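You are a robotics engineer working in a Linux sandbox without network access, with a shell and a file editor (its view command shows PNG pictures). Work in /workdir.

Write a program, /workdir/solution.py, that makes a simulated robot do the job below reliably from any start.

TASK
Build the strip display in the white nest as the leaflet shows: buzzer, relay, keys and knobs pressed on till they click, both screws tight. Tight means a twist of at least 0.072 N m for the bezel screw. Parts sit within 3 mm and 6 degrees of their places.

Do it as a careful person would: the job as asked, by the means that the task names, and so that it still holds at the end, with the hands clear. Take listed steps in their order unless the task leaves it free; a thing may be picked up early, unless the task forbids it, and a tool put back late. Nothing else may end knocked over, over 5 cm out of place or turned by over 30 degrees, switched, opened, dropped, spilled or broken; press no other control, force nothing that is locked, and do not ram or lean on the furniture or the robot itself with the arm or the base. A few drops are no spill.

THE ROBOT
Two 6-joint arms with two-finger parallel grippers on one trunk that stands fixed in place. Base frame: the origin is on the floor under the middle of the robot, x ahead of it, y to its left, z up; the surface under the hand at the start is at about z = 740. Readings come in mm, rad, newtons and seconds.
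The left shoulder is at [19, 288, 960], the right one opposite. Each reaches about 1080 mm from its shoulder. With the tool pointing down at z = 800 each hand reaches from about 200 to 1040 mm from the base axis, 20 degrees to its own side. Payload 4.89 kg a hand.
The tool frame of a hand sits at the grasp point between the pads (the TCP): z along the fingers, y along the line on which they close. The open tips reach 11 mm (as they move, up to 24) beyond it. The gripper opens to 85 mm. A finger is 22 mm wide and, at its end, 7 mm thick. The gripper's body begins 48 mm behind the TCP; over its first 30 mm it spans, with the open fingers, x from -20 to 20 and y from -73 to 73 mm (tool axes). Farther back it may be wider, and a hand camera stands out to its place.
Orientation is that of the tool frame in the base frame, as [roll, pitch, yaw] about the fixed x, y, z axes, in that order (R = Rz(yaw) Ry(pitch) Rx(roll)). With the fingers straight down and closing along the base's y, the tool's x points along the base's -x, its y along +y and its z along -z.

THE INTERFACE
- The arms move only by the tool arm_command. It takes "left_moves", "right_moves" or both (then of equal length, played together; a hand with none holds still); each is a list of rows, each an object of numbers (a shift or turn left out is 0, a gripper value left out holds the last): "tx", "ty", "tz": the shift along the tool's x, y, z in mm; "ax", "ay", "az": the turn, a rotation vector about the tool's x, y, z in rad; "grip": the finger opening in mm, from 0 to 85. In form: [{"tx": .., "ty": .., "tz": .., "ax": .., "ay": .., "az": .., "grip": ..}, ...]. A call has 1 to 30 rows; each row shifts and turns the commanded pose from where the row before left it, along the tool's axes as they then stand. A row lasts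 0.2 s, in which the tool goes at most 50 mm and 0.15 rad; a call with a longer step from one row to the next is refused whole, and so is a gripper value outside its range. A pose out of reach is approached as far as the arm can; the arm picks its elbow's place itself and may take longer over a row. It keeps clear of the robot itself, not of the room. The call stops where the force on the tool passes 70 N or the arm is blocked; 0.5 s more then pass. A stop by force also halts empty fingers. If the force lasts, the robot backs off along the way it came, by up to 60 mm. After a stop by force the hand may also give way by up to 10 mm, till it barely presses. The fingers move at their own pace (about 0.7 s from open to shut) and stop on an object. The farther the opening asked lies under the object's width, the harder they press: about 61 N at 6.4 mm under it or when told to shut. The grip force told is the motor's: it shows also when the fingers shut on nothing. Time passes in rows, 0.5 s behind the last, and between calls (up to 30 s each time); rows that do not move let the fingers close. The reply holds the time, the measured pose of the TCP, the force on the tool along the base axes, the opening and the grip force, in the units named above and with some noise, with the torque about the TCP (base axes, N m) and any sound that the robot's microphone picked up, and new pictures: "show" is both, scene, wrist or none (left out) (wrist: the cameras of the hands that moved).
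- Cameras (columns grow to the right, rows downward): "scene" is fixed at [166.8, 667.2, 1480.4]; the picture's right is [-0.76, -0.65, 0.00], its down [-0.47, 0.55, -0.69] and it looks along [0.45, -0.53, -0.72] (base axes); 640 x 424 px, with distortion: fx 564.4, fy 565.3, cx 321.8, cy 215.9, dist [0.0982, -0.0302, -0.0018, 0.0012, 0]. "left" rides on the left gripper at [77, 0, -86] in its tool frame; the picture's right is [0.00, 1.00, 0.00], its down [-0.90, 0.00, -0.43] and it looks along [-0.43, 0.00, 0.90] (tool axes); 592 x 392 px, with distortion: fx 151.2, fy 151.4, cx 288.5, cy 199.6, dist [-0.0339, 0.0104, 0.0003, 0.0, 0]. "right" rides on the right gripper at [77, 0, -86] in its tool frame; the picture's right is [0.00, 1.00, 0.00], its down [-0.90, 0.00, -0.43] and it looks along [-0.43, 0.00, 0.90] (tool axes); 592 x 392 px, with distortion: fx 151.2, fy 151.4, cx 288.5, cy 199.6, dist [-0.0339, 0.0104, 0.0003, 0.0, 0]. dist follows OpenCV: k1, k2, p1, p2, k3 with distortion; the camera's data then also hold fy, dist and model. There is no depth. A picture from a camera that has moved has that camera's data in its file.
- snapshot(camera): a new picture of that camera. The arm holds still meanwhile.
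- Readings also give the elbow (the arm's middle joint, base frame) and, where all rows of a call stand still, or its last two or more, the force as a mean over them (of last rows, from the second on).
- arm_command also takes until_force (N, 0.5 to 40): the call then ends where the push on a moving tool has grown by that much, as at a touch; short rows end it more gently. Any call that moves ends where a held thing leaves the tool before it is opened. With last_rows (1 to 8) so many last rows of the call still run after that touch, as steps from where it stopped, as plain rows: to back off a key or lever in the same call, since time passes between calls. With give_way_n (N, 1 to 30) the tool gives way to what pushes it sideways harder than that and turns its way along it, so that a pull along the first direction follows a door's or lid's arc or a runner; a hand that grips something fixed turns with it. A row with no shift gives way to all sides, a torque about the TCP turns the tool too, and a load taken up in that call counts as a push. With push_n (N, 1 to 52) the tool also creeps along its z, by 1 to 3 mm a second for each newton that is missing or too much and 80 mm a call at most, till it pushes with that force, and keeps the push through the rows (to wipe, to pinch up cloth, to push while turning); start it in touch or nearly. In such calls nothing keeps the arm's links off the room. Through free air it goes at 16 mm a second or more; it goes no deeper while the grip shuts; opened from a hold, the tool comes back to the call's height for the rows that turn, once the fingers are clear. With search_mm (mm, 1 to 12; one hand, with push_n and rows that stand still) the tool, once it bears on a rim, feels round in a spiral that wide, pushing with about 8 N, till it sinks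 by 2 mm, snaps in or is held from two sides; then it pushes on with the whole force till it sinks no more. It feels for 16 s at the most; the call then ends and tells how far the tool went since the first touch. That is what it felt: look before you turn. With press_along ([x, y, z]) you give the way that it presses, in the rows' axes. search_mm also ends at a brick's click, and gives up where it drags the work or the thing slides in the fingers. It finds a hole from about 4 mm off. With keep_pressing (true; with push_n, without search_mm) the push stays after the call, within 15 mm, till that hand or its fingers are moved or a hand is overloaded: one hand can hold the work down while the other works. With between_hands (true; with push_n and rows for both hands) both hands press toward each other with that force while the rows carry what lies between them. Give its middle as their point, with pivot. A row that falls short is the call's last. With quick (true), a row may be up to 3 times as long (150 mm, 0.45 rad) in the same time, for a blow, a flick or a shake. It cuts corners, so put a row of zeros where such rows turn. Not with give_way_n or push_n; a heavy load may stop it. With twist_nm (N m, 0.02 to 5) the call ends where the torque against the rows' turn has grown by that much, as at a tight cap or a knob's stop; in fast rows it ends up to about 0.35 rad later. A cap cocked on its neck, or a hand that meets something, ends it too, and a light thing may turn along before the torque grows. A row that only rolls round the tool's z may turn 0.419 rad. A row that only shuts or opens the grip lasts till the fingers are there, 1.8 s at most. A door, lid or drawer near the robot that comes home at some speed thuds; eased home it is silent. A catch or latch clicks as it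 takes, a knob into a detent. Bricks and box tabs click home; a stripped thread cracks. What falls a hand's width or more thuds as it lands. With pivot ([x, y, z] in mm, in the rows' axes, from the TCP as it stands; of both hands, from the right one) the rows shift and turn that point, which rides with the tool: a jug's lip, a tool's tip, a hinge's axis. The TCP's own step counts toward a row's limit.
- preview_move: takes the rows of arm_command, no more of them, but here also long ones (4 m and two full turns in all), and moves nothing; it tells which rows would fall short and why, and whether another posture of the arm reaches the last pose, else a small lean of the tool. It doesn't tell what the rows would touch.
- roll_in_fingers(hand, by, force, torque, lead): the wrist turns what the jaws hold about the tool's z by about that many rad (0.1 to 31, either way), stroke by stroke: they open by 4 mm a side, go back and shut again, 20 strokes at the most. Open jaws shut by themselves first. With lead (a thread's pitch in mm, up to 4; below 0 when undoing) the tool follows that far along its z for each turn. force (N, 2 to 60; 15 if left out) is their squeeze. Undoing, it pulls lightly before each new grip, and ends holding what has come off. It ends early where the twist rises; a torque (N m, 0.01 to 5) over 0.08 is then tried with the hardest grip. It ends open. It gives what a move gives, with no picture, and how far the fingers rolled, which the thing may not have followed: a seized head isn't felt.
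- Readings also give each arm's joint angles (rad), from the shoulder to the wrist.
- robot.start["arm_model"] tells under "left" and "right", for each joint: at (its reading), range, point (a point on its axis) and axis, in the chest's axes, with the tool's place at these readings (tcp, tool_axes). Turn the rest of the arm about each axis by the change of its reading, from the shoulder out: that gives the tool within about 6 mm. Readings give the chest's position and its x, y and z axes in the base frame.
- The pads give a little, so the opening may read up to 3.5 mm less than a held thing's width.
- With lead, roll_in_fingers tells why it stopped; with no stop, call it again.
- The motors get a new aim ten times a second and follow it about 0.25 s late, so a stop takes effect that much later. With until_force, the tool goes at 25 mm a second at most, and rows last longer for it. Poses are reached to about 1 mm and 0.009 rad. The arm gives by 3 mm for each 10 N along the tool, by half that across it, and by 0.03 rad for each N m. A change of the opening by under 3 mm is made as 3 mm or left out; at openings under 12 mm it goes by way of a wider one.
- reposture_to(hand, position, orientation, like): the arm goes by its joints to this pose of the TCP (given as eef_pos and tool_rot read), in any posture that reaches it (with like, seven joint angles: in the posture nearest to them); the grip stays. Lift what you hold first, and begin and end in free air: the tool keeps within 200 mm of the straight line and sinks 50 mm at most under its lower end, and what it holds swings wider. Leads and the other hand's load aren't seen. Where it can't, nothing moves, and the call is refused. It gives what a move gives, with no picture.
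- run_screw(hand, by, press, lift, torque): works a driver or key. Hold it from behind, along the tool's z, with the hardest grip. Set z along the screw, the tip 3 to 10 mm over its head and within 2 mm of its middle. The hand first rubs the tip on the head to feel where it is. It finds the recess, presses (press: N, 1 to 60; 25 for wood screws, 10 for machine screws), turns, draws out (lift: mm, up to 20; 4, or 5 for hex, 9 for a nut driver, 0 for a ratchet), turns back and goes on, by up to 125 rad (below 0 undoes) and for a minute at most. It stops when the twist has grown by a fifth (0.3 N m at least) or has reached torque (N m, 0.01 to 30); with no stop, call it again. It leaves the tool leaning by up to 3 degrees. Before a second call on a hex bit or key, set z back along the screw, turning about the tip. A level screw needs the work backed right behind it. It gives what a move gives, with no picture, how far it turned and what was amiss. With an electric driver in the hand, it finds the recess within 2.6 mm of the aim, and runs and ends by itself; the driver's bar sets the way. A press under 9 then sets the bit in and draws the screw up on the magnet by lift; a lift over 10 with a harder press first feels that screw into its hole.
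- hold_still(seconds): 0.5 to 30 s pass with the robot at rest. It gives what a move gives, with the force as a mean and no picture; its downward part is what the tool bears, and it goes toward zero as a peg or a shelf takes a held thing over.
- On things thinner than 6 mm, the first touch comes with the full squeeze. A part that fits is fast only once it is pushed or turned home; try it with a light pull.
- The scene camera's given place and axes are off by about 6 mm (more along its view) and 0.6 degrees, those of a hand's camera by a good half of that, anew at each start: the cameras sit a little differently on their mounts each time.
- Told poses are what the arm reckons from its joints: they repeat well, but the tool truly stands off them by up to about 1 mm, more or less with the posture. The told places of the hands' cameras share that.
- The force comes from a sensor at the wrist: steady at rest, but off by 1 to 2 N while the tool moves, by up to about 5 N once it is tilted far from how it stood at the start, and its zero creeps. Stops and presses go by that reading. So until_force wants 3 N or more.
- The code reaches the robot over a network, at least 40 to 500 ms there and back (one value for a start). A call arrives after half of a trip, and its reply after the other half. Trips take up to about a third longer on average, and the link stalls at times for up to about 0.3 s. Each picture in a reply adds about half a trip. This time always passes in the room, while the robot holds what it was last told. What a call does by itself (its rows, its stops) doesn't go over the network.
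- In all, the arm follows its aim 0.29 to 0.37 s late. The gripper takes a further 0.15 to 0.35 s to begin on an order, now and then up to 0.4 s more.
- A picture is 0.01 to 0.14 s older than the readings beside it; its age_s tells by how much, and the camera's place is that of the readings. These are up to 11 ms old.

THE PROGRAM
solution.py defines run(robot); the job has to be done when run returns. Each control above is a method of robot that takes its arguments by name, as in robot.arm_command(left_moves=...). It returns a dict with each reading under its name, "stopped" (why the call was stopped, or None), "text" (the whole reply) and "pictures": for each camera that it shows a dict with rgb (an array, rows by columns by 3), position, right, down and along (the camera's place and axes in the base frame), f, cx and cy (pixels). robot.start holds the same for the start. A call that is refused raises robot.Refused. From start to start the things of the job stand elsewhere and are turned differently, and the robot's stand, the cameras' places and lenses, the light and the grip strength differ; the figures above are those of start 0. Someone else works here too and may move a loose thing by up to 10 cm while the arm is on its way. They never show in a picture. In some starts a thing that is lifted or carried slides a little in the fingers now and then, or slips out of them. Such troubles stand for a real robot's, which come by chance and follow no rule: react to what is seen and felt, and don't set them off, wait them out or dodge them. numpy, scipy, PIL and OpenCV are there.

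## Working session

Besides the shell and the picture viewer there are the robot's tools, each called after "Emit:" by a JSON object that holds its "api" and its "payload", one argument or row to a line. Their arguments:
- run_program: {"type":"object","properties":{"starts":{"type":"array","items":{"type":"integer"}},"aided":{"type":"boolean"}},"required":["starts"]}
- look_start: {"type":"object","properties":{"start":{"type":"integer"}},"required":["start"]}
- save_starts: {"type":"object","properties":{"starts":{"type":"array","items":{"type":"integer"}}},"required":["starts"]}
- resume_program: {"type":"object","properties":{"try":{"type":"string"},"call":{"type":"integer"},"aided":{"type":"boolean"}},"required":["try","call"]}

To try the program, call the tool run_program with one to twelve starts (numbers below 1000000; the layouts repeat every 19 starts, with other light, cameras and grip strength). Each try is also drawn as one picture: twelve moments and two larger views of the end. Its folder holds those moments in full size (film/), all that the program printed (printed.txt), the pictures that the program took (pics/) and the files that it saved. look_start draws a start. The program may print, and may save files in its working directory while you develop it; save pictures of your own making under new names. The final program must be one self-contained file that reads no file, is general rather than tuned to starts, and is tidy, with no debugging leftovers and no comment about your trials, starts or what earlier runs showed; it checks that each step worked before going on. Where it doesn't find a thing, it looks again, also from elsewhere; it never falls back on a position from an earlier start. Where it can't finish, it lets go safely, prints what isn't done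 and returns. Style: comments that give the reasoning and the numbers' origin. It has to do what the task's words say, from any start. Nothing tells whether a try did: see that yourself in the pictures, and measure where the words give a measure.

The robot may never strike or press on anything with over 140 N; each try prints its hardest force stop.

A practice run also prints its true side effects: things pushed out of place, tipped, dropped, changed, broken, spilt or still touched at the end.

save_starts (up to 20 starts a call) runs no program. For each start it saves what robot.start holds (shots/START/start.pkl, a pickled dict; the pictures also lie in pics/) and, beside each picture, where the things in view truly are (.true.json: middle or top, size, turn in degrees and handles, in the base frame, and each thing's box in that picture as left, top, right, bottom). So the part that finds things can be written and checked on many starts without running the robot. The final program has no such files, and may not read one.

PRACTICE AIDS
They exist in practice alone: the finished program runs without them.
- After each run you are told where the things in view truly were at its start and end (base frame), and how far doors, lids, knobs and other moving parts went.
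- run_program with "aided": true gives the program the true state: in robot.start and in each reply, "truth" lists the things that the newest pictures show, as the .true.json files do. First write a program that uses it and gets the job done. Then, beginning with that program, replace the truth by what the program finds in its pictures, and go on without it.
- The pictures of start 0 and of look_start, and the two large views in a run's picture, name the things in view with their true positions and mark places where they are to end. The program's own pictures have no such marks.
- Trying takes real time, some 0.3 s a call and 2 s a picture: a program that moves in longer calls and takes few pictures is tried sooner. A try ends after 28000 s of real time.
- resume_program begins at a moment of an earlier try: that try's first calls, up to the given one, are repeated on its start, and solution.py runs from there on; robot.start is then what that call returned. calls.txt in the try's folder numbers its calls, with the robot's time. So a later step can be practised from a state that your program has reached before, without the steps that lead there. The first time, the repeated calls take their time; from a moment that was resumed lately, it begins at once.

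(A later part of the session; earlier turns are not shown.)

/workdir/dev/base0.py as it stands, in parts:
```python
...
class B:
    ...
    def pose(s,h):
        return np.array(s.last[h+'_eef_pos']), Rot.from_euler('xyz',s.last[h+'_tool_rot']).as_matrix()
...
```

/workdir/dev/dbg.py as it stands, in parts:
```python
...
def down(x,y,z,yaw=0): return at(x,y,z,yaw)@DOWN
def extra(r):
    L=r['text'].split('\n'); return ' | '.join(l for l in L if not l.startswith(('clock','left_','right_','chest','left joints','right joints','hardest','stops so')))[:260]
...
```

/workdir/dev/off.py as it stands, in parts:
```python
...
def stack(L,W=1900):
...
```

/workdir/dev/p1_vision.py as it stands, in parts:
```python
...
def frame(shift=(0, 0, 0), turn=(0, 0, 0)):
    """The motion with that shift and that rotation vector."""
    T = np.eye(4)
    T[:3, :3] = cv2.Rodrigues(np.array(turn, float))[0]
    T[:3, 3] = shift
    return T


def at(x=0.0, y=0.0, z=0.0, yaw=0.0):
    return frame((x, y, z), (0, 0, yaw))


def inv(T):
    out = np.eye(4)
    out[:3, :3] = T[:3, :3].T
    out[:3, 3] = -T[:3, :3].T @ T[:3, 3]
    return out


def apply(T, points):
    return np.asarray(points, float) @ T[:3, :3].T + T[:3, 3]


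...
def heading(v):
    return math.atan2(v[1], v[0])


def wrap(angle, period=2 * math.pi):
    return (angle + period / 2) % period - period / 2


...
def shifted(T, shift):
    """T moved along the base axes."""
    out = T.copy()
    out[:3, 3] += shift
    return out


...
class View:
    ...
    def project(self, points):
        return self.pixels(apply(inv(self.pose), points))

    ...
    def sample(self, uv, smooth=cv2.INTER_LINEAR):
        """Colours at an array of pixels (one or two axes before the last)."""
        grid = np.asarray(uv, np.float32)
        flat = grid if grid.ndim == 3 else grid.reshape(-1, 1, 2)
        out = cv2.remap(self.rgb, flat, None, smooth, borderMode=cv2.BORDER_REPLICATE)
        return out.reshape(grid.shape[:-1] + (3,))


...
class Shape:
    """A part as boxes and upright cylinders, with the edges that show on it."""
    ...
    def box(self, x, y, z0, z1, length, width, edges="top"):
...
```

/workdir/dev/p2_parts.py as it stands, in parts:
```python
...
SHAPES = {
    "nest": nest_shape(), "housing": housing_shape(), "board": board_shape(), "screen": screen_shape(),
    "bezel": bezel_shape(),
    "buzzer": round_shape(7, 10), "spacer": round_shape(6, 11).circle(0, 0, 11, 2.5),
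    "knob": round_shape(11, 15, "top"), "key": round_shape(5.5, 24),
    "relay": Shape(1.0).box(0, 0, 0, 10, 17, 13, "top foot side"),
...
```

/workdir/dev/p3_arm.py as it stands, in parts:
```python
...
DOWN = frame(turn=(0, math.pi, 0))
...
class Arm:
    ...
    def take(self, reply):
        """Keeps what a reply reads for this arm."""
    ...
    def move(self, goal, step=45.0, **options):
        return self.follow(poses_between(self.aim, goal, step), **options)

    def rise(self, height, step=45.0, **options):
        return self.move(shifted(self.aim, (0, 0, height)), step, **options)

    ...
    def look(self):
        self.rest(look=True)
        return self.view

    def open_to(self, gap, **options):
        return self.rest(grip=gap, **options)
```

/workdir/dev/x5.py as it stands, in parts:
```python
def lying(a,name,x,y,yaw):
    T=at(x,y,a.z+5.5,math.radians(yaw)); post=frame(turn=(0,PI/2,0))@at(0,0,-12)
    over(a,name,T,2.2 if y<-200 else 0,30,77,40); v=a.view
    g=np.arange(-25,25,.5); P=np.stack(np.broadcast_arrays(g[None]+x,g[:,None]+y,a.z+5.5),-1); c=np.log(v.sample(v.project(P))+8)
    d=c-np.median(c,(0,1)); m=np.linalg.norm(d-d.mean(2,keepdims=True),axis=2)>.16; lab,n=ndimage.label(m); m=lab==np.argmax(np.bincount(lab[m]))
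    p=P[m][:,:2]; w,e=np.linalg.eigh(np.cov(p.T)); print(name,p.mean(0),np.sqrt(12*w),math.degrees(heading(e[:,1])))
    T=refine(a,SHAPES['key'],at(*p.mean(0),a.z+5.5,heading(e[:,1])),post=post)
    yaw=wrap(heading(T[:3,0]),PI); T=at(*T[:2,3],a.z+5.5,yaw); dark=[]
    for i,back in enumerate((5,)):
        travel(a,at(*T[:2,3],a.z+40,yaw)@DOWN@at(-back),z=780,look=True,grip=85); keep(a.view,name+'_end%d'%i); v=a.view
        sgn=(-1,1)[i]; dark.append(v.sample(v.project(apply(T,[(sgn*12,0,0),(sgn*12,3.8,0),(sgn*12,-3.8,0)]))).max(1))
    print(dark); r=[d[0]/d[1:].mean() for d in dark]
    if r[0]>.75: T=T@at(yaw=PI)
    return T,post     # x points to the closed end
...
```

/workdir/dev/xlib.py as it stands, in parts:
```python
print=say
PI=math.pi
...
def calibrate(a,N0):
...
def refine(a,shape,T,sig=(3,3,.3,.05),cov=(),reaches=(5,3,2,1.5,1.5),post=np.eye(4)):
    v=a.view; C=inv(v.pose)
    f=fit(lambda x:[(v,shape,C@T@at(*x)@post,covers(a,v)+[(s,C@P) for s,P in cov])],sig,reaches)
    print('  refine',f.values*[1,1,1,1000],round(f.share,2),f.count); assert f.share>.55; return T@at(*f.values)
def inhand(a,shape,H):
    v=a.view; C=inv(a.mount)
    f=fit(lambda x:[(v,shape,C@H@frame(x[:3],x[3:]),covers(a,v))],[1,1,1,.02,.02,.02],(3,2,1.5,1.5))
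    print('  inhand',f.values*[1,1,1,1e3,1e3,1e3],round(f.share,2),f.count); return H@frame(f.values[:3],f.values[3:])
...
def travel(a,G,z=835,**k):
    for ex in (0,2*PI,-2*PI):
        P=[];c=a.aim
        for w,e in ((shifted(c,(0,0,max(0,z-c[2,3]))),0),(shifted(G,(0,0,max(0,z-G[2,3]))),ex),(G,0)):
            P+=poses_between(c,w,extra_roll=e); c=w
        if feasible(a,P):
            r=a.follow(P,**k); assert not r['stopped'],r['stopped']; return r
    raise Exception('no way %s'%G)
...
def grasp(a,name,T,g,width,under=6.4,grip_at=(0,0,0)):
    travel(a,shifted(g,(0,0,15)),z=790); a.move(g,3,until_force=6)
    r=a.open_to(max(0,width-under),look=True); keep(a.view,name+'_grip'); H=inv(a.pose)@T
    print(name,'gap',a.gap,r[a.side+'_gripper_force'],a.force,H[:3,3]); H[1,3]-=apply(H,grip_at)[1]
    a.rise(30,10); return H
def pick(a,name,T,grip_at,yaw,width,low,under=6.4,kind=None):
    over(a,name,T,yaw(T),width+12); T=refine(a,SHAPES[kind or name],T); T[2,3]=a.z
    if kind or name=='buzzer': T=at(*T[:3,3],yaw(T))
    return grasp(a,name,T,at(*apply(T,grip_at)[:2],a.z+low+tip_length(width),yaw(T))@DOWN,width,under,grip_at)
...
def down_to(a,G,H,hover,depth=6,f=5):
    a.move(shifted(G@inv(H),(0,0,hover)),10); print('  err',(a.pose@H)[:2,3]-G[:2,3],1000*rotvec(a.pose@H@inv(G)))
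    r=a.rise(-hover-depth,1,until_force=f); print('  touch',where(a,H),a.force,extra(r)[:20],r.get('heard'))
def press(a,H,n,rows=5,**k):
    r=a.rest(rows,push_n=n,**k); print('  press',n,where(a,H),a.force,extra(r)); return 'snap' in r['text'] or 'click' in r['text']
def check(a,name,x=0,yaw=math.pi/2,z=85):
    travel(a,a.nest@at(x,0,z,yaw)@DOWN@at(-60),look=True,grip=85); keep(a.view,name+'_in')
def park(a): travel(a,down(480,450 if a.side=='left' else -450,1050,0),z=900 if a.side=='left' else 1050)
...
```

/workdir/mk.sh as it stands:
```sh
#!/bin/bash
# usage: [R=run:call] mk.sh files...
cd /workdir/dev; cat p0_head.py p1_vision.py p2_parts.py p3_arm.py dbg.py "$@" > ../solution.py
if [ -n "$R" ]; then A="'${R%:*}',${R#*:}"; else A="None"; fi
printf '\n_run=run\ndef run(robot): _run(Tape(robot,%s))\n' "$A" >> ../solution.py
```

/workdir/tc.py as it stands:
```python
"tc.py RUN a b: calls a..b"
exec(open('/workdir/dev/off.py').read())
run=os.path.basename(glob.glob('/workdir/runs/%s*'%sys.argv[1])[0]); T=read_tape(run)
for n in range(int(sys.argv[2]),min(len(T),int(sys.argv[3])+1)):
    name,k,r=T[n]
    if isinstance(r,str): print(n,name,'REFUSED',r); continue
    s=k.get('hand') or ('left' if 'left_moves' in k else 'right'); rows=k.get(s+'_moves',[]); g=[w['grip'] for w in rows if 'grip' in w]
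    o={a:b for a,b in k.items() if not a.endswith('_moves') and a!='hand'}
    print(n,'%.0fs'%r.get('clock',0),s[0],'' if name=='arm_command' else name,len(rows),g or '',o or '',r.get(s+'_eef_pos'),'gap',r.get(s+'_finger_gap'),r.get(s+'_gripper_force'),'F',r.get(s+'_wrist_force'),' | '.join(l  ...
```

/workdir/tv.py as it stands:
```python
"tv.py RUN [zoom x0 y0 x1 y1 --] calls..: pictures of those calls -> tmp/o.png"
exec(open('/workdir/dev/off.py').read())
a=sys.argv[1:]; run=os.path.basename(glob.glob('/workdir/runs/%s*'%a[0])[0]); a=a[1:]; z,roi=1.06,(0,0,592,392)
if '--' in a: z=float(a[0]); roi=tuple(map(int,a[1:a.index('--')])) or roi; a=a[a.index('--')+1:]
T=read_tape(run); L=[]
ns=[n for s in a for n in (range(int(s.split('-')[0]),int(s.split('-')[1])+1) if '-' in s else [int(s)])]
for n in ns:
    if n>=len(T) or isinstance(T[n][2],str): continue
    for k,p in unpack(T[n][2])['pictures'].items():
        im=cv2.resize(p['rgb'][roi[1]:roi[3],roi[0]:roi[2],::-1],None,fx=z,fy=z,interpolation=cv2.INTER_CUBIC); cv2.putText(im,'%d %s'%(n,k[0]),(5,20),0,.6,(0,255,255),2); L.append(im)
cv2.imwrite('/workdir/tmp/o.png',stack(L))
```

View /workdir/tmp/o.png

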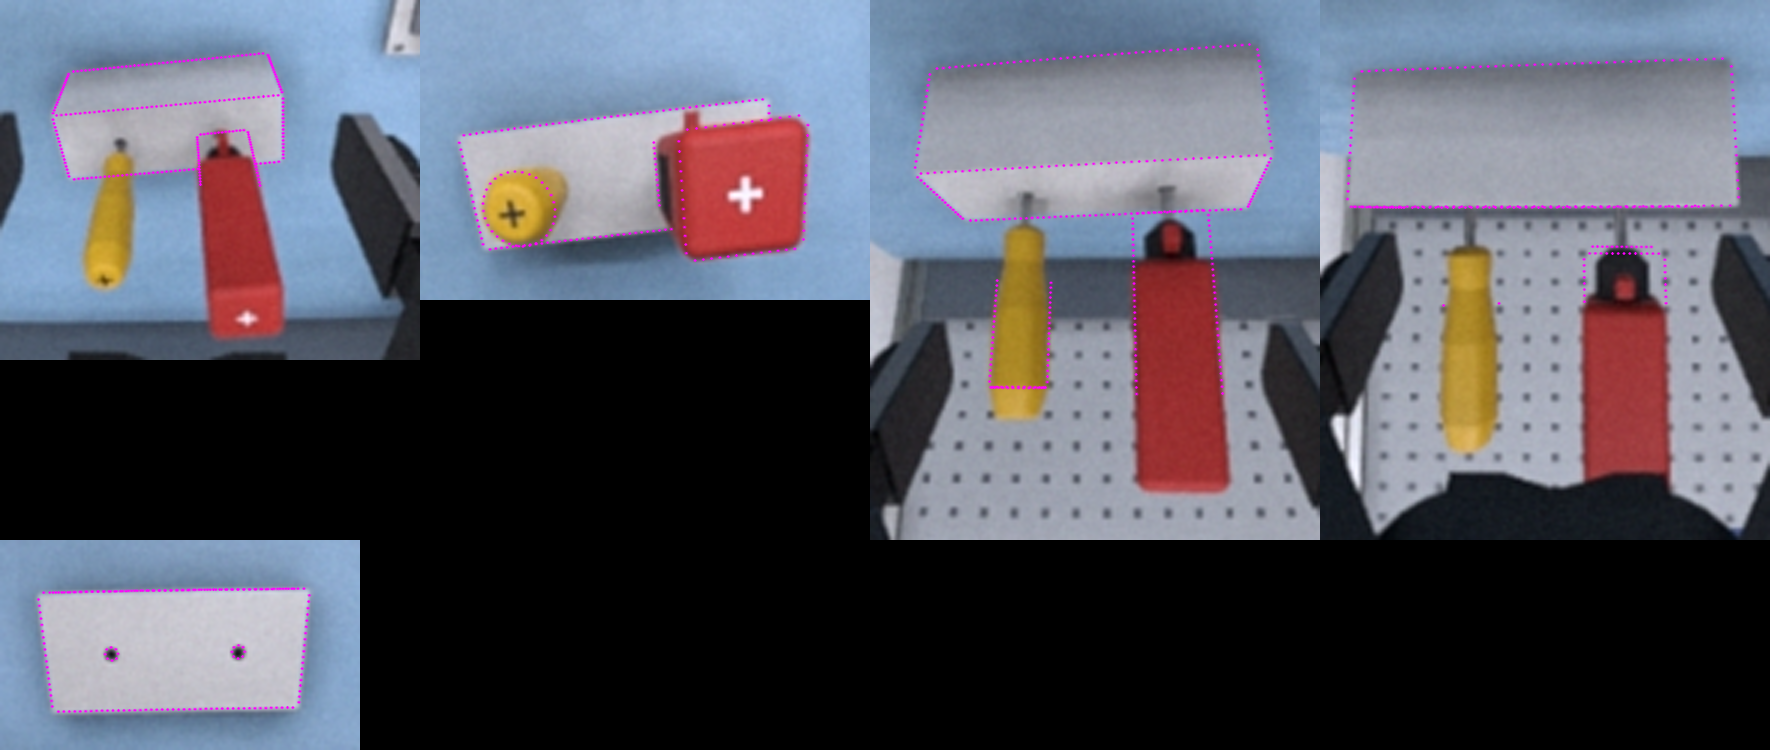

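```bash
cd /workdir
cat > dev/x6.py <<'E'
LIE=frame(turn=(0,math.radians(81),0))@at(0,0,-18)   # origin: head's middle, x from tip to head
def screw(a,x,y,yaw=0):
    travel(a,at(x,y,a.z+30,yaw)@DOWN@at(-70),look=True,grip=85,z=820); v=a.view
    g=np.arange(-25,25,.33); P=np.stack(np.broadcast_arrays(g[None]+x,g[:,None]+y,a.z+3.8),-1); c=v.sample(v.project(P))
    b=c[...,2]-c[...,0]; w=np.clip((1-b/np.median(b)-.35)/.4,0,1); ok=P[...,0]>401
    best=None; p=P[...,:2][ok]; ww=w[ok]; c0=(p*ww[:,None]).sum(0)/ww.sum(); near=np.linalg.norm(p-c0,axis=1)<20; p,ww=p[near],ww[near]
    def cost(q):
        d=p-q[:2]; u=d@[math.cos(q[2]),math.sin(q[2])]; s=abs(d@[-math.sin(q[2]),math.cos(q[2])])
        m=np.clip(.5-np.minimum(np.maximum(abs(u)-2.2,s-4.4),np.maximum(abs(u+9)-9,s-2))/1.2,0,1); return ((m-ww)**2).sum()
    from scipy.optimize import minimize
    S=[np.r_[c0+5*np.array([math.cos(t),math.sin(t)]),t] for t in np.arange(0,2*PI,.2)]; q=min(S,key=cost)
    r=minimize(cost,q,method='Nelder-Mead',options=dict(initial_simplex=q+np.vstack([np.zeros(3),np.diag([1,1,.1])]))); print('screw',r.x,r.fun,(ww**2).sum())
    return at(r.x[0],r.x[1],a.z+4.7,r.x[2])
def run(robot):
    L,R=Arm(robot,'left'),Arm(robot,'right')
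    L.move(down(480,450,1050)); R.move(down(600,-100,1050)); calibrate(R,at(635,0,740,-PI/2)); park(R)
    a=L; a.move(down(600,0,900)); calibrate(a,at(635,0,740,-PI/2)); N=a.nest; z=a.z
    along=lambda T: heading(T[:3,0])
    H=pick(a,'housing',at(689,318,z,math.radians(-103)),(0,0,0),along,50,5,4)
    travel(a,N@at(0,0,40)@inv(H),look=True); H=inhand(a,SHAPES['housing'],H)
    down_to(a,N@at(0,0,12),H,12,f=8); a.open_to(62); a.rise(50)
    check(a,'housing'); A=inv(N)@refine(a,SHAPES['housing'],N@at(0,0,12)); A[2,3]=12
    H=pick(a,'bezel',at(505,305,z,-PI/2),(0,0,0),along,58,10)
    G=N@A@at(0,0,8.5); travel(a,shifted(G@inv(H),(0,0,42)),z=860,look=True); H=inhand(a,SHAPES['bezel'],H); down_to(a,G,H,26,3,f=8)
    a.open_to(70); a.rise(50); check(a,'bezel',z=110); Z=inv(N)@refine(a,SHAPES['bezel'],G); print(Z[:3,3])
    for (x,y),sx in (((536,59),-112),((403,-34),112)):
        T=screw(a,x,y); a.open_to(20)
        H=grasp(a,'screw',T,at(*T[:2,3],a.z+1.2+24,wrap(heading(T[:3,0]),PI))@DOWN,9)
        T=at(500,260,a.z+4.7,-PI/2)
        travel(a,shifted(T@inv(H),(0,0,8)),z=800); a.rise(-9,1,until_force=5); T=a.pose@H; print('laid',T[:3,3]); a.open_to(20); a.rise(30)
        T=screw(a,*apply(T,(-8,0,0))[:2]); a.open_to(20)
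        g=at(0,0,0,heading(T[:3,0]))@frame(turn=(0,math.radians(55),0))@DOWN
        g=shifted(g,np.r_[apply(T,(-1,0,0))[:2],a.z+.9]-apply(g,(-10.7,0,24.2)))
        H=grasp(a,'screw_t',T@LIE,g,9,grip_at=(0,0,18))
        G=N@A@at(sx,0,33,PI/2 if sx<0 else PI/2); print((G@inv(H))[:3,2])
        travel(a,shifted(G@inv(H),(0,0,12)),z=850,look=True); down_to(a,G,H,4,6,f=5); a.look(); press(a,H,8,search_mm=3,press_along=list(map(float,H[:3,:3]@[0,0,-1]))); a.look()
        a.open_to(20,look=True); a.move(a.aim@at(0,0,-30),10)
        travel(a,N@at(sx,0,45+35,PI/2)@DOWN@at(-30),look=True,grip=85)
    park(a)
E
./mk.sh xlib.py x6.py
```

```text
(no output)
```

Emit:
{"api": "run_program", "payload": {
  "starts": [0]
}}

```text
start 0: the program crashed; ended at 129 s after 47 calls; force stops 1, the hardest at 74 N; side effects: display bezel is still touched; picture: runs/017_start0/film.png
truly, at the start (base frame, mm): rear housing middle [690.0, 324.0, 755.0], turned -103.0 degrees; circuit board middle [594.0, 350.0, 757.0], turned 91.0 degrees; orange spacer middle [455.0, -40.0, 745.0], turned -80.0 degrees; orange spacer middle [429.0, -160.0, 745.0], turned 143.0 degrees; orange spacer middle [520.0, -121.0, 745.0], turned 100.0 degrees; orange spacer middle [447.0, 200.0, 745.0], turned 54.0 degrees; screen module middle [599.0, -215.0, 744.0], turned -151.0 degrees; front bezel middle [505.0, 305.0, 752.0], turned -90.0 degrees; round buzzer middle [718.0, 88.0, 745.0], turned -45.0 degrees; yellow relay middle [767.0, -131.0, 745.0], turned -20.0 degrees; red key cap middle [622.0, -288.0, 745.0], turned 157.0 degrees; blue key cap middle [422.0, 34.0, 745.0], turned 164.0 degrees; white key cap middle [550.0, -356.0, 745.0], turned -55.0 degrees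; bezel screw middle [536.0, 59.0, 743.0], turned 120.0 degrees; bezel screw middle [403.0, -34.0, 743.0], turned -131.0 degrees; silver knob middle [472.0, 107.0, 747.0], turned -19.0 degrees
truly, at the end (base frame, mm): rear housing middle [635.0, 7.0, 767.0], turned -90.0 degrees; circuit board middle [594.0, 350.0, 757.0], turned 91.0 degrees; orange spacer middle [455.0, -40.0, 745.0], turned -80.0 degrees; orange spacer middle [429.0, -160.0, 745.0], turned 143.0 degrees; orange spacer middle [520.0, -121.0, 745.0], turned 100.0 degrees; orange spacer middle [447.0, 200.0, 745.0], turned 54.0 degrees; screen module middle [599.0, -215.0, 744.0], turned -151.0 degrees; front bezel middle [636.0, 0.0, 773.0], turned -90.0 degrees; round buzzer middle [748.0, 155.0, 745.0], turned -45.0 degrees; yellow relay middle [767.0, -131.0, 745.0], turned -20.0 degrees; red key cap middle [622.0, -288.0, 745.0], turned 157.0 degrees; blue key cap middle [422.0, 34.0, 745.0], turned 164.0 degrees; white key cap middle [550.0, -356.0, 745.0], turned -55.0 degrees; bezel screw middle [536.0, 59.0, 743.0], turned 120.0 degrees; bezel screw middle [403.0, -34.0, 743.0], turned -131.0 degrees; silver knob middle [472.0, 107.0, 747.0], turned -19.0 degrees
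#11 mount [ 78.91   0.33 -87.08] [634.61   0.22 739.9 ] 0.9948979591836735
#22 mount [ 76.92   2.54 -90.08] [635.05   0.36 739.1 ] 0.9957591178965225
#23   refine [-0.   -0.31  0.57 -6.  ] 0.97 185
#26 housing gap 50.8 36.0 [-0.2  0.   0.5] [ 0.45  0.03 25.1 ]
#28   inhand [ 0.64 -0.35 -0.25 -8.44  7.48 -1.88] 0.99 173
#29   err [-0.19  0.17] [ 2.16 -1.15 -1.48]
#30   touch [ 0.1   0.06 11.55] [ 0.4 -0.6 -1.4] stopped in row 18 (l None
#33   refine [-0.71  0.61 -0.24  0.35] 0.99 331
#34   refine [0.05 0.2  0.33 2.1 ] 0.98 355
#37 bezel gap 58.3 48.0 [-0.6  0.3  2.7] [-0.09  0.06 28.9 ]
#39   inhand [-0.24  0.11 -0.9   2.09 10.73 -2.57] 0.91 248
#40   err [-0.15  0.  ] [-3.03 -0.46 -3.  ]
#41   touch [-0.6   0.91 19.5 ] [ 0.5 -0.1  3. ]  None
#44   refine [-0.43  0.39 -0.15  0.79] 0.96 524
#44 [-1.14  0.99 20.35]
#45 screw [532.93  52.81   4.23] 167.8709005679795 461.44403
Traceback (most recent call last):
  File "solution.py", line 654, in run
    def run(robot): _run(Tape(robot,None))
                    ~~~~^^^^^^^^^^^^^^^^^^
  File "solution.py", line 640, in run
    H=grasp(a,'screw',T,at(*T[:2,3],a.z+1.2+24,wrap(heading(T[:3,0]),PI))@DOWN,9)
  File "solution.py", line 592, in grasp
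    travel(a,shifted(g,(0,0,15)),z=790); a.move(g,3,until_force=6)
    ~~~~~~^^^^^^^^^^^^^^^^^^^^^^^^^^^^^
  File "solution.py", line 587, in travel
    r=a.follow(P,**k); assert not r['stopped'],r['stopped']; return r
                              ^^^^^^^^^^^^^^^^
AssertionError: stopped in row 1 (left hand): the held thing left the tool; the commanded pose is now the measured one
```

```bash
cd /workdir; python3 tc.py 017 44 47 300; python3 tv.py 017 44 45
```

```text
44 122s l  15 [85.0] {'show': 'wrist'} [694.9, -0.0, 849.0] gap 85.2 0.1 F [-0.3, 0.2, -0.2] 
45 125s l  7 [85.0] {'show': 'wrist'} [607.1, 57.5, 793.6] gap 85.9 3.7 F [-9.7, 2.9, 54.7] 
46 128s l  1 [20.0]  [609.8, 56.8, 804.4] gap 53.3 9.8 F [-3.0, 1.3, 17.8] stopped in row 1 (left hand): the force on the tool passed its limit at 74 N (the readings are from after the stop); the commanded pose is now the measured one
47 128s l  10   [610.3, 57.3, 808.0] gap 17.1 0.1 F [-0.5, -0.4, 4.4] stopped in row 1 (left hand): the held thing left the tool; the commanded pose is now the measured one
```

View /workdir/tmp/o.png

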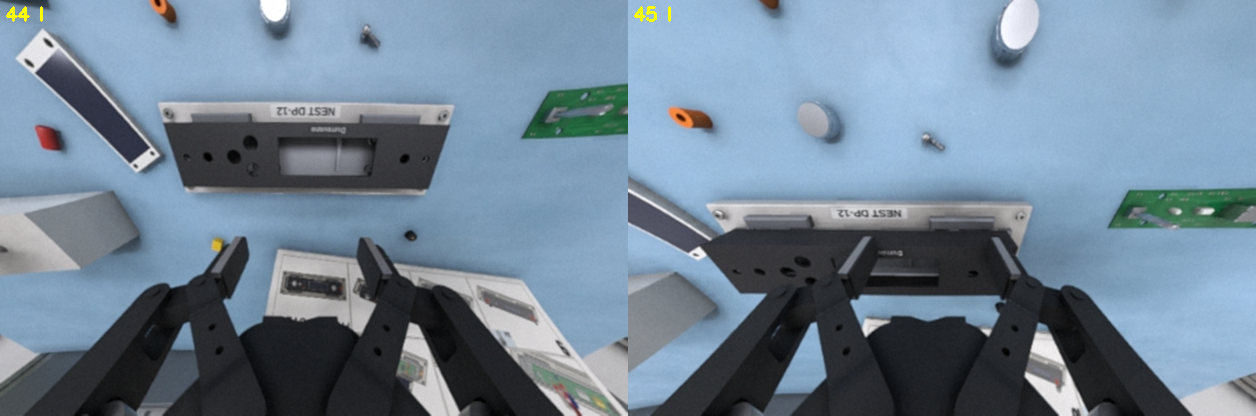

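```bash
cd /workdir; sed -i 's/        T=screw(a,x,y); a.open_to(20)/        T=screw(a,x,y,1.57); a.open_to(20)/; s/T=at(500,260,a.z+4.7,-PI\/2)/T=at(480,230,a.z+4.7,-PI\/2)/; s/T=screw(a,\*apply(T,(-8,0,0))\[:2\])/T=screw(a,*apply(T,(-8,0,0))[:2],-1.57)/' dev/x6.py; R=017_start0:44 ./mk.sh xlib.py x6.py
```

```text
(no output)
```

Emit:
{"api": "resume_program", "payload": {
  "try": "017_start0",
  "call": 44
}}

```text
start 0: the program ran to its end; ended at 262 s after 51 calls; force stops 0; side effects: none; picture: runs/018_start0/film.png
truly, at the start (base frame, mm): rear housing middle [690.0, 324.0, 755.0], turned -103.0 degrees; circuit board middle [594.0, 350.0, 757.0], turned 91.0 degrees; orange spacer middle [455.0, -40.0, 745.0], turned -80.0 degrees; orange spacer middle [429.0, -160.0, 745.0], turned 143.0 degrees; orange spacer middle [520.0, -121.0, 745.0], turned 100.0 degrees; orange spacer middle [447.0, 200.0, 745.0], turned 54.0 degrees; screen module middle [599.0, -215.0, 744.0], turned -151.0 degrees; front bezel middle [505.0, 305.0, 752.0], turned -90.0 degrees; round buzzer middle [718.0, 88.0, 745.0], turned -45.0 degrees; yellow relay middle [767.0, -131.0, 745.0], turned -20.0 degrees; red key cap middle [622.0, -288.0, 745.0], turned 157.0 degrees; blue key cap middle [422.0, 34.0, 745.0], turned 164.0 degrees; white key cap middle [550.0, -356.0, 745.0], turned -55.0 degrees; bezel screw middle [536.0, 59.0, 743.0], turned 120.0 degrees; bezel screw middle [403.0, -34.0, 743.0], turned -131.0 degrees; silver knob middle [472.0, 107.0, 747.0], turned -19.0 degrees
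truly, at the end (base frame, mm): rear housing middle [635.0, 6.0, 767.0], turned -90.0 degrees; circuit board middle [594.0, 350.0, 757.0], turned 91.0 degrees; orange spacer middle [455.0, -40.0, 745.0], turned -80.0 degrees; orange spacer middle [429.0, -160.0, 745.0], turned 143.0 degrees; orange spacer middle [520.0, -121.0, 745.0], turned 100.0 degrees; orange spacer middle [447.0, 200.0, 745.0], turned 54.0 degrees; screen module middle [599.0, -215.0, 744.0], turned -151.0 degrees; front bezel middle [635.0, 0.0, 773.0], turned -90.0 degrees; round buzzer middle [748.0, 155.0, 745.0], turned -45.0 degrees; yellow relay middle [767.0, -131.0, 745.0], turned -20.0 degrees; red key cap middle [622.0, -288.0, 745.0], turned 157.0 degrees; blue key cap middle [409.0, 33.0, 745.0], turned -113.0 degrees; white key cap middle [550.0, -356.0, 745.0], turned -55.0 degrees; bezel screw middle [635.0, 112.0, 784.0], turned 105.0 degrees; bezel screw middle [635.0, -112.0, 784.0], turned -146.0 degrees; silver knob middle [472.0, 107.0, 747.0], turned -19.0 degrees
#45 screw [532.4   53.59   4.2 ] 152.98225966603894 545.1299
#49 screw gap 8.7 45.8 [ 0.1 -0.2  0.2] [-0.27 -0.1  21.2 ]
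#52 laid [479.88 229.57 744.  ]
#55 screw [480.22 227.98   4.72] 130.63044218339192 585.6703
#59 screw_t gap 8.7 47.8 [ 2.2 -0.9  0. ] [-0.47  0.21 37.68]
#60 [ 0.44  0.   -0.9 ]
#62   err [-0.04 -0.5 ] [-0.06  1.26 -0.87]
#63   touch [-112.31    0.53   38.88] [-0.3  0.7  0.2]  None
#65   press 8 [-110.42    1.03   37.78] [0.1 0.9 1.1] the left tool went since the first touch: [0.5, -1.8, 0.2] | stopped in row 5 (left hand): it sank and bears again, or is held from two sides; the commanded pose is now the measured one
#70 screw [410.49 -33.32   0.01] 130.79824234049204 342.39923
#74 screw gap 8.7 47.9 [0.3 0.2 0.3] [ 0.24 -0.55 20.5 ]
#77 laid [480.37 229.94 745.2 ]
#80 screw [480.8  228.6    4.72] 79.79545405047307 616.7948
#84 screw_t gap 8.7 47.9 [ 2.2 -0.5 -0.4] [-0.86  0.1  37.69]
#85 [ 0.44 -0.   -0.9 ]
#87   err [-0.41  0.01] [ 2.36  3.68 -4.49]
#88   touch [111.37   0.14  39.64] [ 0.2  0.5 -0.2]  None
#90   press 8 [113.71   0.57  37.76] [0.1 0.8 0.5] the left tool went since the first touch: [0.2, -1.9, 0.2] | stopped in row 5 (left hand): it sank and bears again, or is held from two sides; the commanded pose is now the measured one
```

```bash
cd /workdir; python3 tv.py 018 4 220 150 370 270 -- 59 60 64 66 67 69 85 91 94
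```

```text
(no output)
```

View /workdir/tmp/o.png

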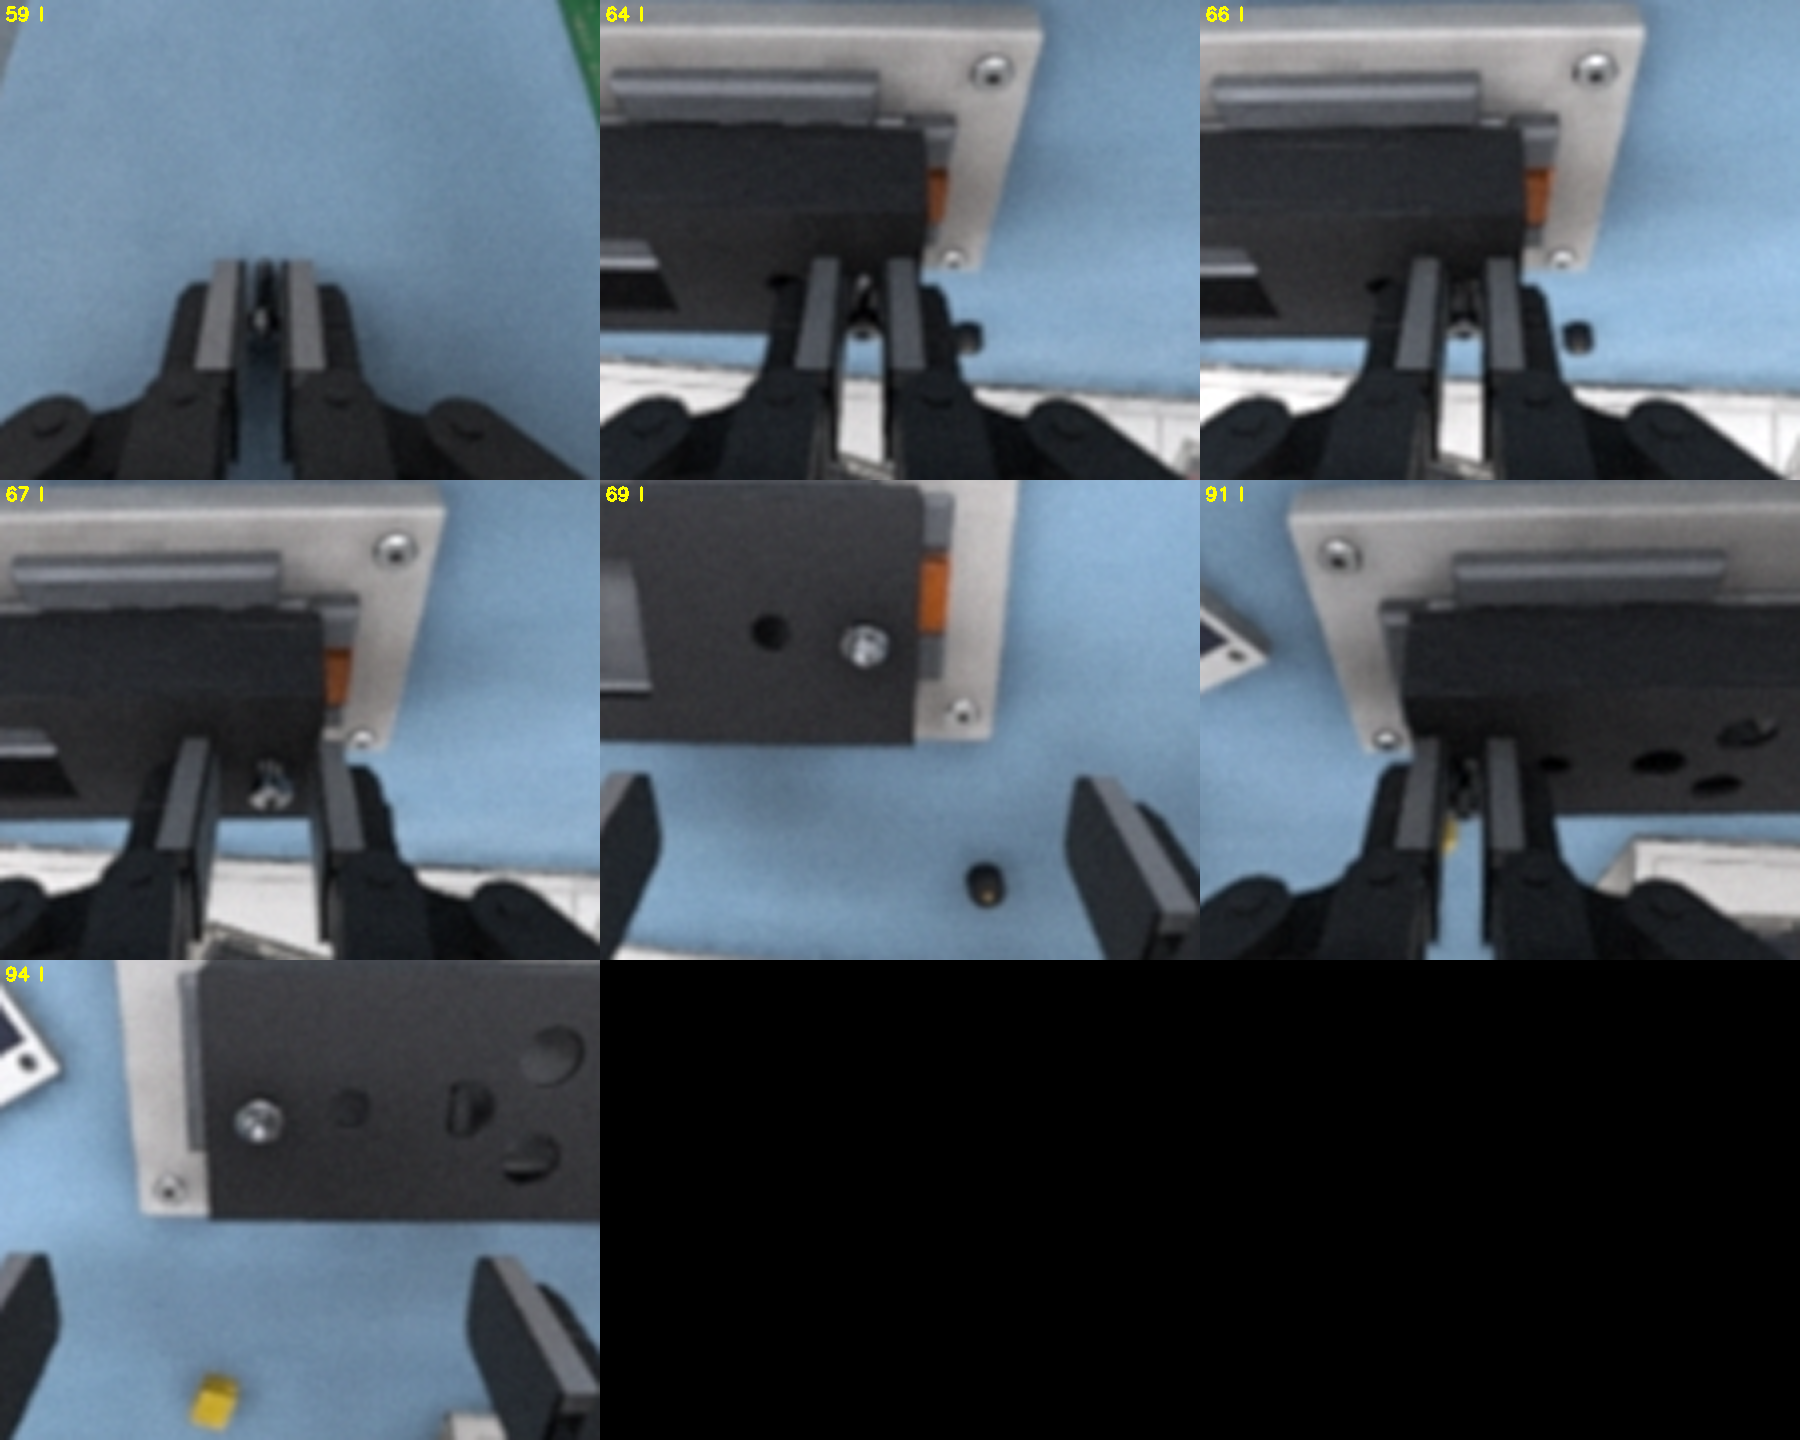

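```bash
cd /workdir
python3 - <<'E'
s=open('/workdir/dev/x6.py').read()
s=s.replace("; a.look(); press(a,H,8,search_mm=3,press_along=list(map(float,H[:3,:3]@[0,0,-1]))); a.look()","").replace("a.z+30,yaw","a.z+40,yaw")
s+='''    a=R; N=a.nest; z=a.z; travel(a,down(790,-340,1030),look=True,z=1050,grip=70)
    E=refine(a,Shape(2).box(0,0,113,227,39.5,39.5),at(722,-307,z,math.radians(-85)),sig=(3,3,3,.05)); print(E[:3,3])
    g=at(*E[:2,3],z+195,heading(E[:3,0]))@DOWN; travel(a,shifted(g,(0,0,65)),z=1030,look=True); a.move(g,5,until_force=8); a.open_to(0,look=True); print('gap',a.gap,a.force); g0=a.pose.copy()
    a.rise(70,10,look=True); print(a.force)
    T=N@A@at(-70,20,33+175+10)@DOWN; travel(a,T,z=1020,look=True); r=a.rise(-25,1,until_force=5); ln=a.pose[2,3]-z-45; print('length',ln,a.force); a.rise(25)
    for sx in (-112,112):
        travel(a,N@A@at(sx,0,42+ln+6)@DOWN,z=z+75+ln,look=True); print((inv(N)@a.pose)[:3,3])
        r=a.take(robot.run_screw(hand='right',by=60,press=10,lift=4,torque=.09 if sx>0 else .2)); a.aim=a.pose.copy(); print(extra(r),(inv(N)@a.pose)[:3,3]-(0,0,ln),a.force,[k for k in r if not k.startswith(('left','right'))]); a.look(); a.rise(25,look=True)
    travel(a,shifted(g0,(0,0,55)),z=1020,look=True); r=a.rise(-57,2,until_force=8); print('back',a.pose[:3,3]-g0[:3,3],a.force); a.open_to(70); a.rise(80)
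    travel(a,N@at(0,0,260,PI/2)@DOWN,z=1030); check(a,'screws',z=110)
    for (x,y),sx in (((472,107),-92),((520,-26),92)):
        H=pick(a,'knob%d'%x,at(x,y,z),(0,0,0),lambda T:-1.57,23,3,kind='knob')
        G=N@A@at(sx,0,34); travel(a,shifted(G@inv(H),(0,0,20)),look=True); down_to(a,G,H,12,2); press(a,H,40,search_mm=3); a.open_to(35); a.rise(40)
    check(a,'end',z=110)
'''
open('/workdir/dev/x7.py','w').write(s)
E
./mk.sh xlib.py x7.py
```

```text
(no output)
```

Emit:
{"api": "run_program", "payload": {
  "starts": [0]
}}

```text
start 0: the program ran to its end; ended at 456 s after 134 calls; force stops 0; side effects: none; picture: runs/019_start0/film.png
truly, at the start (base frame, mm): rear housing middle [690.0, 324.0, 755.0], turned -103.0 degrees; circuit board middle [594.0, 350.0, 757.0], turned 91.0 degrees; orange spacer middle [455.0, -40.0, 745.0], turned -80.0 degrees; orange spacer middle [429.0, -160.0, 745.0], turned 143.0 degrees; orange spacer middle [520.0, -121.0, 745.0], turned 100.0 degrees; orange spacer middle [447.0, 200.0, 745.0], turned 54.0 degrees; screen module middle [599.0, -215.0, 744.0], turned -151.0 degrees; front bezel middle [505.0, 305.0, 752.0], turned -90.0 degrees; round buzzer middle [718.0, 88.0, 745.0], turned -45.0 degrees; yellow relay middle [767.0, -131.0, 745.0], turned -20.0 degrees; red key cap middle [622.0, -288.0, 745.0], turned 157.0 degrees; blue key cap middle [422.0, 34.0, 745.0], turned 164.0 degrees; white key cap middle [550.0, -356.0, 745.0], turned -55.0 degrees; bezel screw middle [536.0, 59.0, 743.0], turned 120.0 degrees; bezel screw middle [403.0, -34.0, 743.0], turned -131.0 degrees; silver knob middle [472.0, 107.0, 747.0], turned -19.0 degrees
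truly, at the end (base frame, mm): rear housing middle [896.0, -393.0, 755.0], turned 104.0 degrees; circuit board middle [594.0, 350.0, 757.0], turned 91.0 degrees; orange spacer middle [520.0, -121.0, 745.0], turned 100.0 degrees; orange spacer middle [447.0, 200.0, 745.0], turned 54.0 degrees; screen module middle [599.0, -215.0, 744.0], turned -151.0 degrees; front bezel middle [895.0, -387.0, 761.0], turned 104.0 degrees; round buzzer middle [718.0, 88.0, 745.0], turned -45.0 degrees; yellow relay middle [767.0, -131.0, 745.0], turned -20.0 degrees; red key cap middle [622.0, -288.0, 745.0], turned 157.0 degrees; white key cap middle [550.0, -356.0, 745.0], turned -55.0 degrees; bezel screw middle [625.0, 116.0, 755.0], turned 100.0 degrees; bezel screw middle [868.0, -278.0, 767.0], turned -95.0 degrees; silver knob middle [635.0, 90.0, 759.0], turned -19.0 degrees; silver knob middle [636.0, -94.0, 759.0], turned -133.0 degrees; leaflet middle [959.0, 139.0, 873.0], turned -77.0 degrees; way bar (green end pushed in: it drives in; red: o middle [716.0, -308.0, 848.0], slid to 5.0 (shut -5.0, open 5.0)
truly, parts that move: way bar (green end pushed in: it drives in; red: o slides from -5 (shut) to 5 (open) mm: 5 at the start, 5 to 5 on the way, 5 at the end
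  1.83] 0.99 331
#34   refine [-0.29  0.29  0.08  1.23] 0.97 355
#37 bezel gap 58.0 47.7 [-1.   0.1  4.7] [-0.24  0.32 28.7 ]
#39   inhand [-0.01  0.1  -0.76  1.9  10.19 -2.01] 0.9 248
#40   err [ 0.16 -0.01] [-2.65 -1.21  4.93]
#41   touch [-0.58  0.32 19.84] [ 0.  -0.1  4.8]  None
#44   refine [-0.29 -0.23 -0.06  6.47] 0.97 524
#44 [-0.99  0.34 20.44]
#45 screw [532.36  53.57   4.21] 149.65881339532615 542.5672
#49 screw gap 8.7 46.2 [ 0.6 -0.2  0.2] [-0.03  0.39 21.1 ]
#52 laid [480.36 230.19 744.  ]
#55 screw [481.03 228.94   4.74] 106.45402140700446 555.54034
#59 screw_t gap 8.7 47.2 [ 2.2 -0.5  0.2] [-0.16 -0.3  37.57]
#60 [ 0.44  0.   -0.9 ]
#62   err [ 0.32 -0.5 ] [-2.64 -4.22  0.13]
#63   touch [-112.89    1.55   45.07] [-0.1  0.3  0.5] stopped in row 9 (le None
#67 screw [411.12 -33.21  -0.01] 162.87905229240852 301.18127
#71 screw gap 8.7 47.1 [ 0.4  0.1 -0.3] [-0.6  0.6 20.7]
#74 laid [480.13 229.74 743.8 ]
#77 screw [480.54 229.13   4.72] 99.90917472542432 588.0299
#81 screw_t gap 8.7 46.7 [ 2.3 -0.4  0. ] [-0.36 -0.38 37.07]
#82 [ 0.44  0.   -0.9 ]
#84   err [ 0.26 -0.74] [ 3.71 -1.19  0.78]
#85   touch [111.64   1.1   42.13] [0.2 0.8 0.8] stopped in row 10 (l None
#90   refine [ 1.5  -0.67  1.87  0.84] 0.86 76
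#90 [ 721.46 -308.55  741.77]
#93 gap 41.9 [ 2.8 -0.2  2.3]
#94 [ 0.3 -0.5 -3.3]
#96 length 189.80000000000007 [ 0.3 -0.4 -1. ]
#98 [-112.07    0.6   250.  ]
#99 turned: 0.0 | stopped: it turns freely and follows no thread [-111.77   -0.4    40.9 ] [ 0.3 -0.1 -2.6] ['stopped', 'text', 'clock', 'chest position', 'chest axes', 'turned', 'pictures']
#102 [111.53  -0.16 249.7 ]
#103 heard: click | turned: 0.0 | stopped: the twist has grown [112.63  -1.36  46.4 ] [-0.2 -0.1 -4. ] ['stopped', 'text', 'clock', 'chest position', 'chest axes', 'heard', 'turned', 'pictures']
#107 back [0.2 0.  0.2] [-0.9 -1.   2.8]
#112   refine [-0.29 -0.01 -0.67  0.11] 0.94 68
#115 knob472 gap 22.9 45.1 [0.6 0.1 1.3] [ 0.38 -0.23 26.1 ]
#118   err [-0.04 -0.14] [ 3.69 -0.26 -1.64]
#119   touch [-92.55   0.46  43.5 ] [0.2 0.3 0.7]  None
#120   press 40 [-89.58   0.87  11.8 ] [3.3 0.6 7.7] the right tool went since the first touch: [0.1, -3.2, -0.2]
#123   refine [ 0.51 -0.19 -0.69  0.12] 0.94 68
#126 knob520 gap 22.9 46.7 [0.2 0.  0.7] [ 1.03 -0.14 25.  ]
#129   err [ 0.63 -0.09] [0.74 4.4  8.22]
#130   touch [91.5   1.54 42.9 ] [0.2 0.1 0.5]  None
#131   press 40 [94.64  1.59 11.8 ] [ 1.7 -1.4  6. ] the right tool went since the first touch: [0.1, -3.3, -0.1]
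```

```bash
cd /workdir; python3 tc.py 019 97 111 200; python3 tv.py 019 66 88 90 93 94 98 100 102 104 105 106 111
```

```text
97 260s r  1   [655.5, 70.4, 998.9] gap 41.9 57.1 F [0.7, -0.7, -3.0] 
98 262s r  5  {'show': 'wrist'} [635.3, 112.2, 989.9] gap 41.9 57.1 F [0.5, -0.2, -2.9] 
99 312s r run_screw 0  {'by': 60, 'press': 10, 'lift': 4, 'torque': 0.2} [634.3, 111.9, 970.6] gap 41.9 56.4 F [0.3, -0.1, -2.6] turned: 0.0 | stopped: it turns freely and follows no thread
100 314s r  2  {'show': 'wrist'} [634.3, 111.9, 970.4] gap 41.9 56.5 F [0.1, -0.4, -2.5] 
101 315s r  2  {'show': 'wrist'} [634.8, 112.1, 995.3] gap 41.9 56.4 F [0.4, 0.1, -3.3] 
102 318s r  8  {'show': 'wrist'} [634.4, -111.4, 989.6] gap 41.9 56.6 F [0.2, -0.3, -2.6] 
103 347s r run_screw 0  {'by': 60, 'press': 10, 'lift': 4, 'torque': 0.09} [633.2, -112.5, 976.1] gap 41.9 56.5 F [-0.2, -0.1, -4.0] heard: click | turned: 0.0 | stopped: the twist has grown
104 348s r  2  {'show': 'wrist'} [633.3, -112.5, 976.1] gap 41.9 56.9 F [-0.1, -0.1, -4.2] 
105 350s r  2  {'show': 'wrist'} [633.1, -112.5, 1001.3] gap 41.9 56.8 F [-0.3, 0.1, -5.0] 
106 353s r  8  {'show': 'wrist'} [720.9, -309.2, 991.7] gap 41.9 57.3 F [-0.5, -0.7, -2.8] 
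107 360s r  29  {'until_force': 8} [721.8, -308.8, 936.0] gap 41.9 56.5 F [-0.9, -1.0, 2.8] 
108 362s r  1 [70.0]  [721.5, -309.0, 936.1] gap 70.4 0.1 F [0.4, -0.5, 0.5] 
109 363s r  2   [722.0, -308.7, 1014.0] gap 70.4 0.1 F [0.1, 0.2, 0.4] 
110 367s r  13   [634.7, 0.7, 999.6] gap 70.4 0.1 F [0.6, -0.2, 0.7] 
111 369s r  7 [85.0] {'show': 'wrist'} [695.1, 0.3, 850.0] gap 85.2 0.1 F [0.5, -0.5, 0.6] 
```

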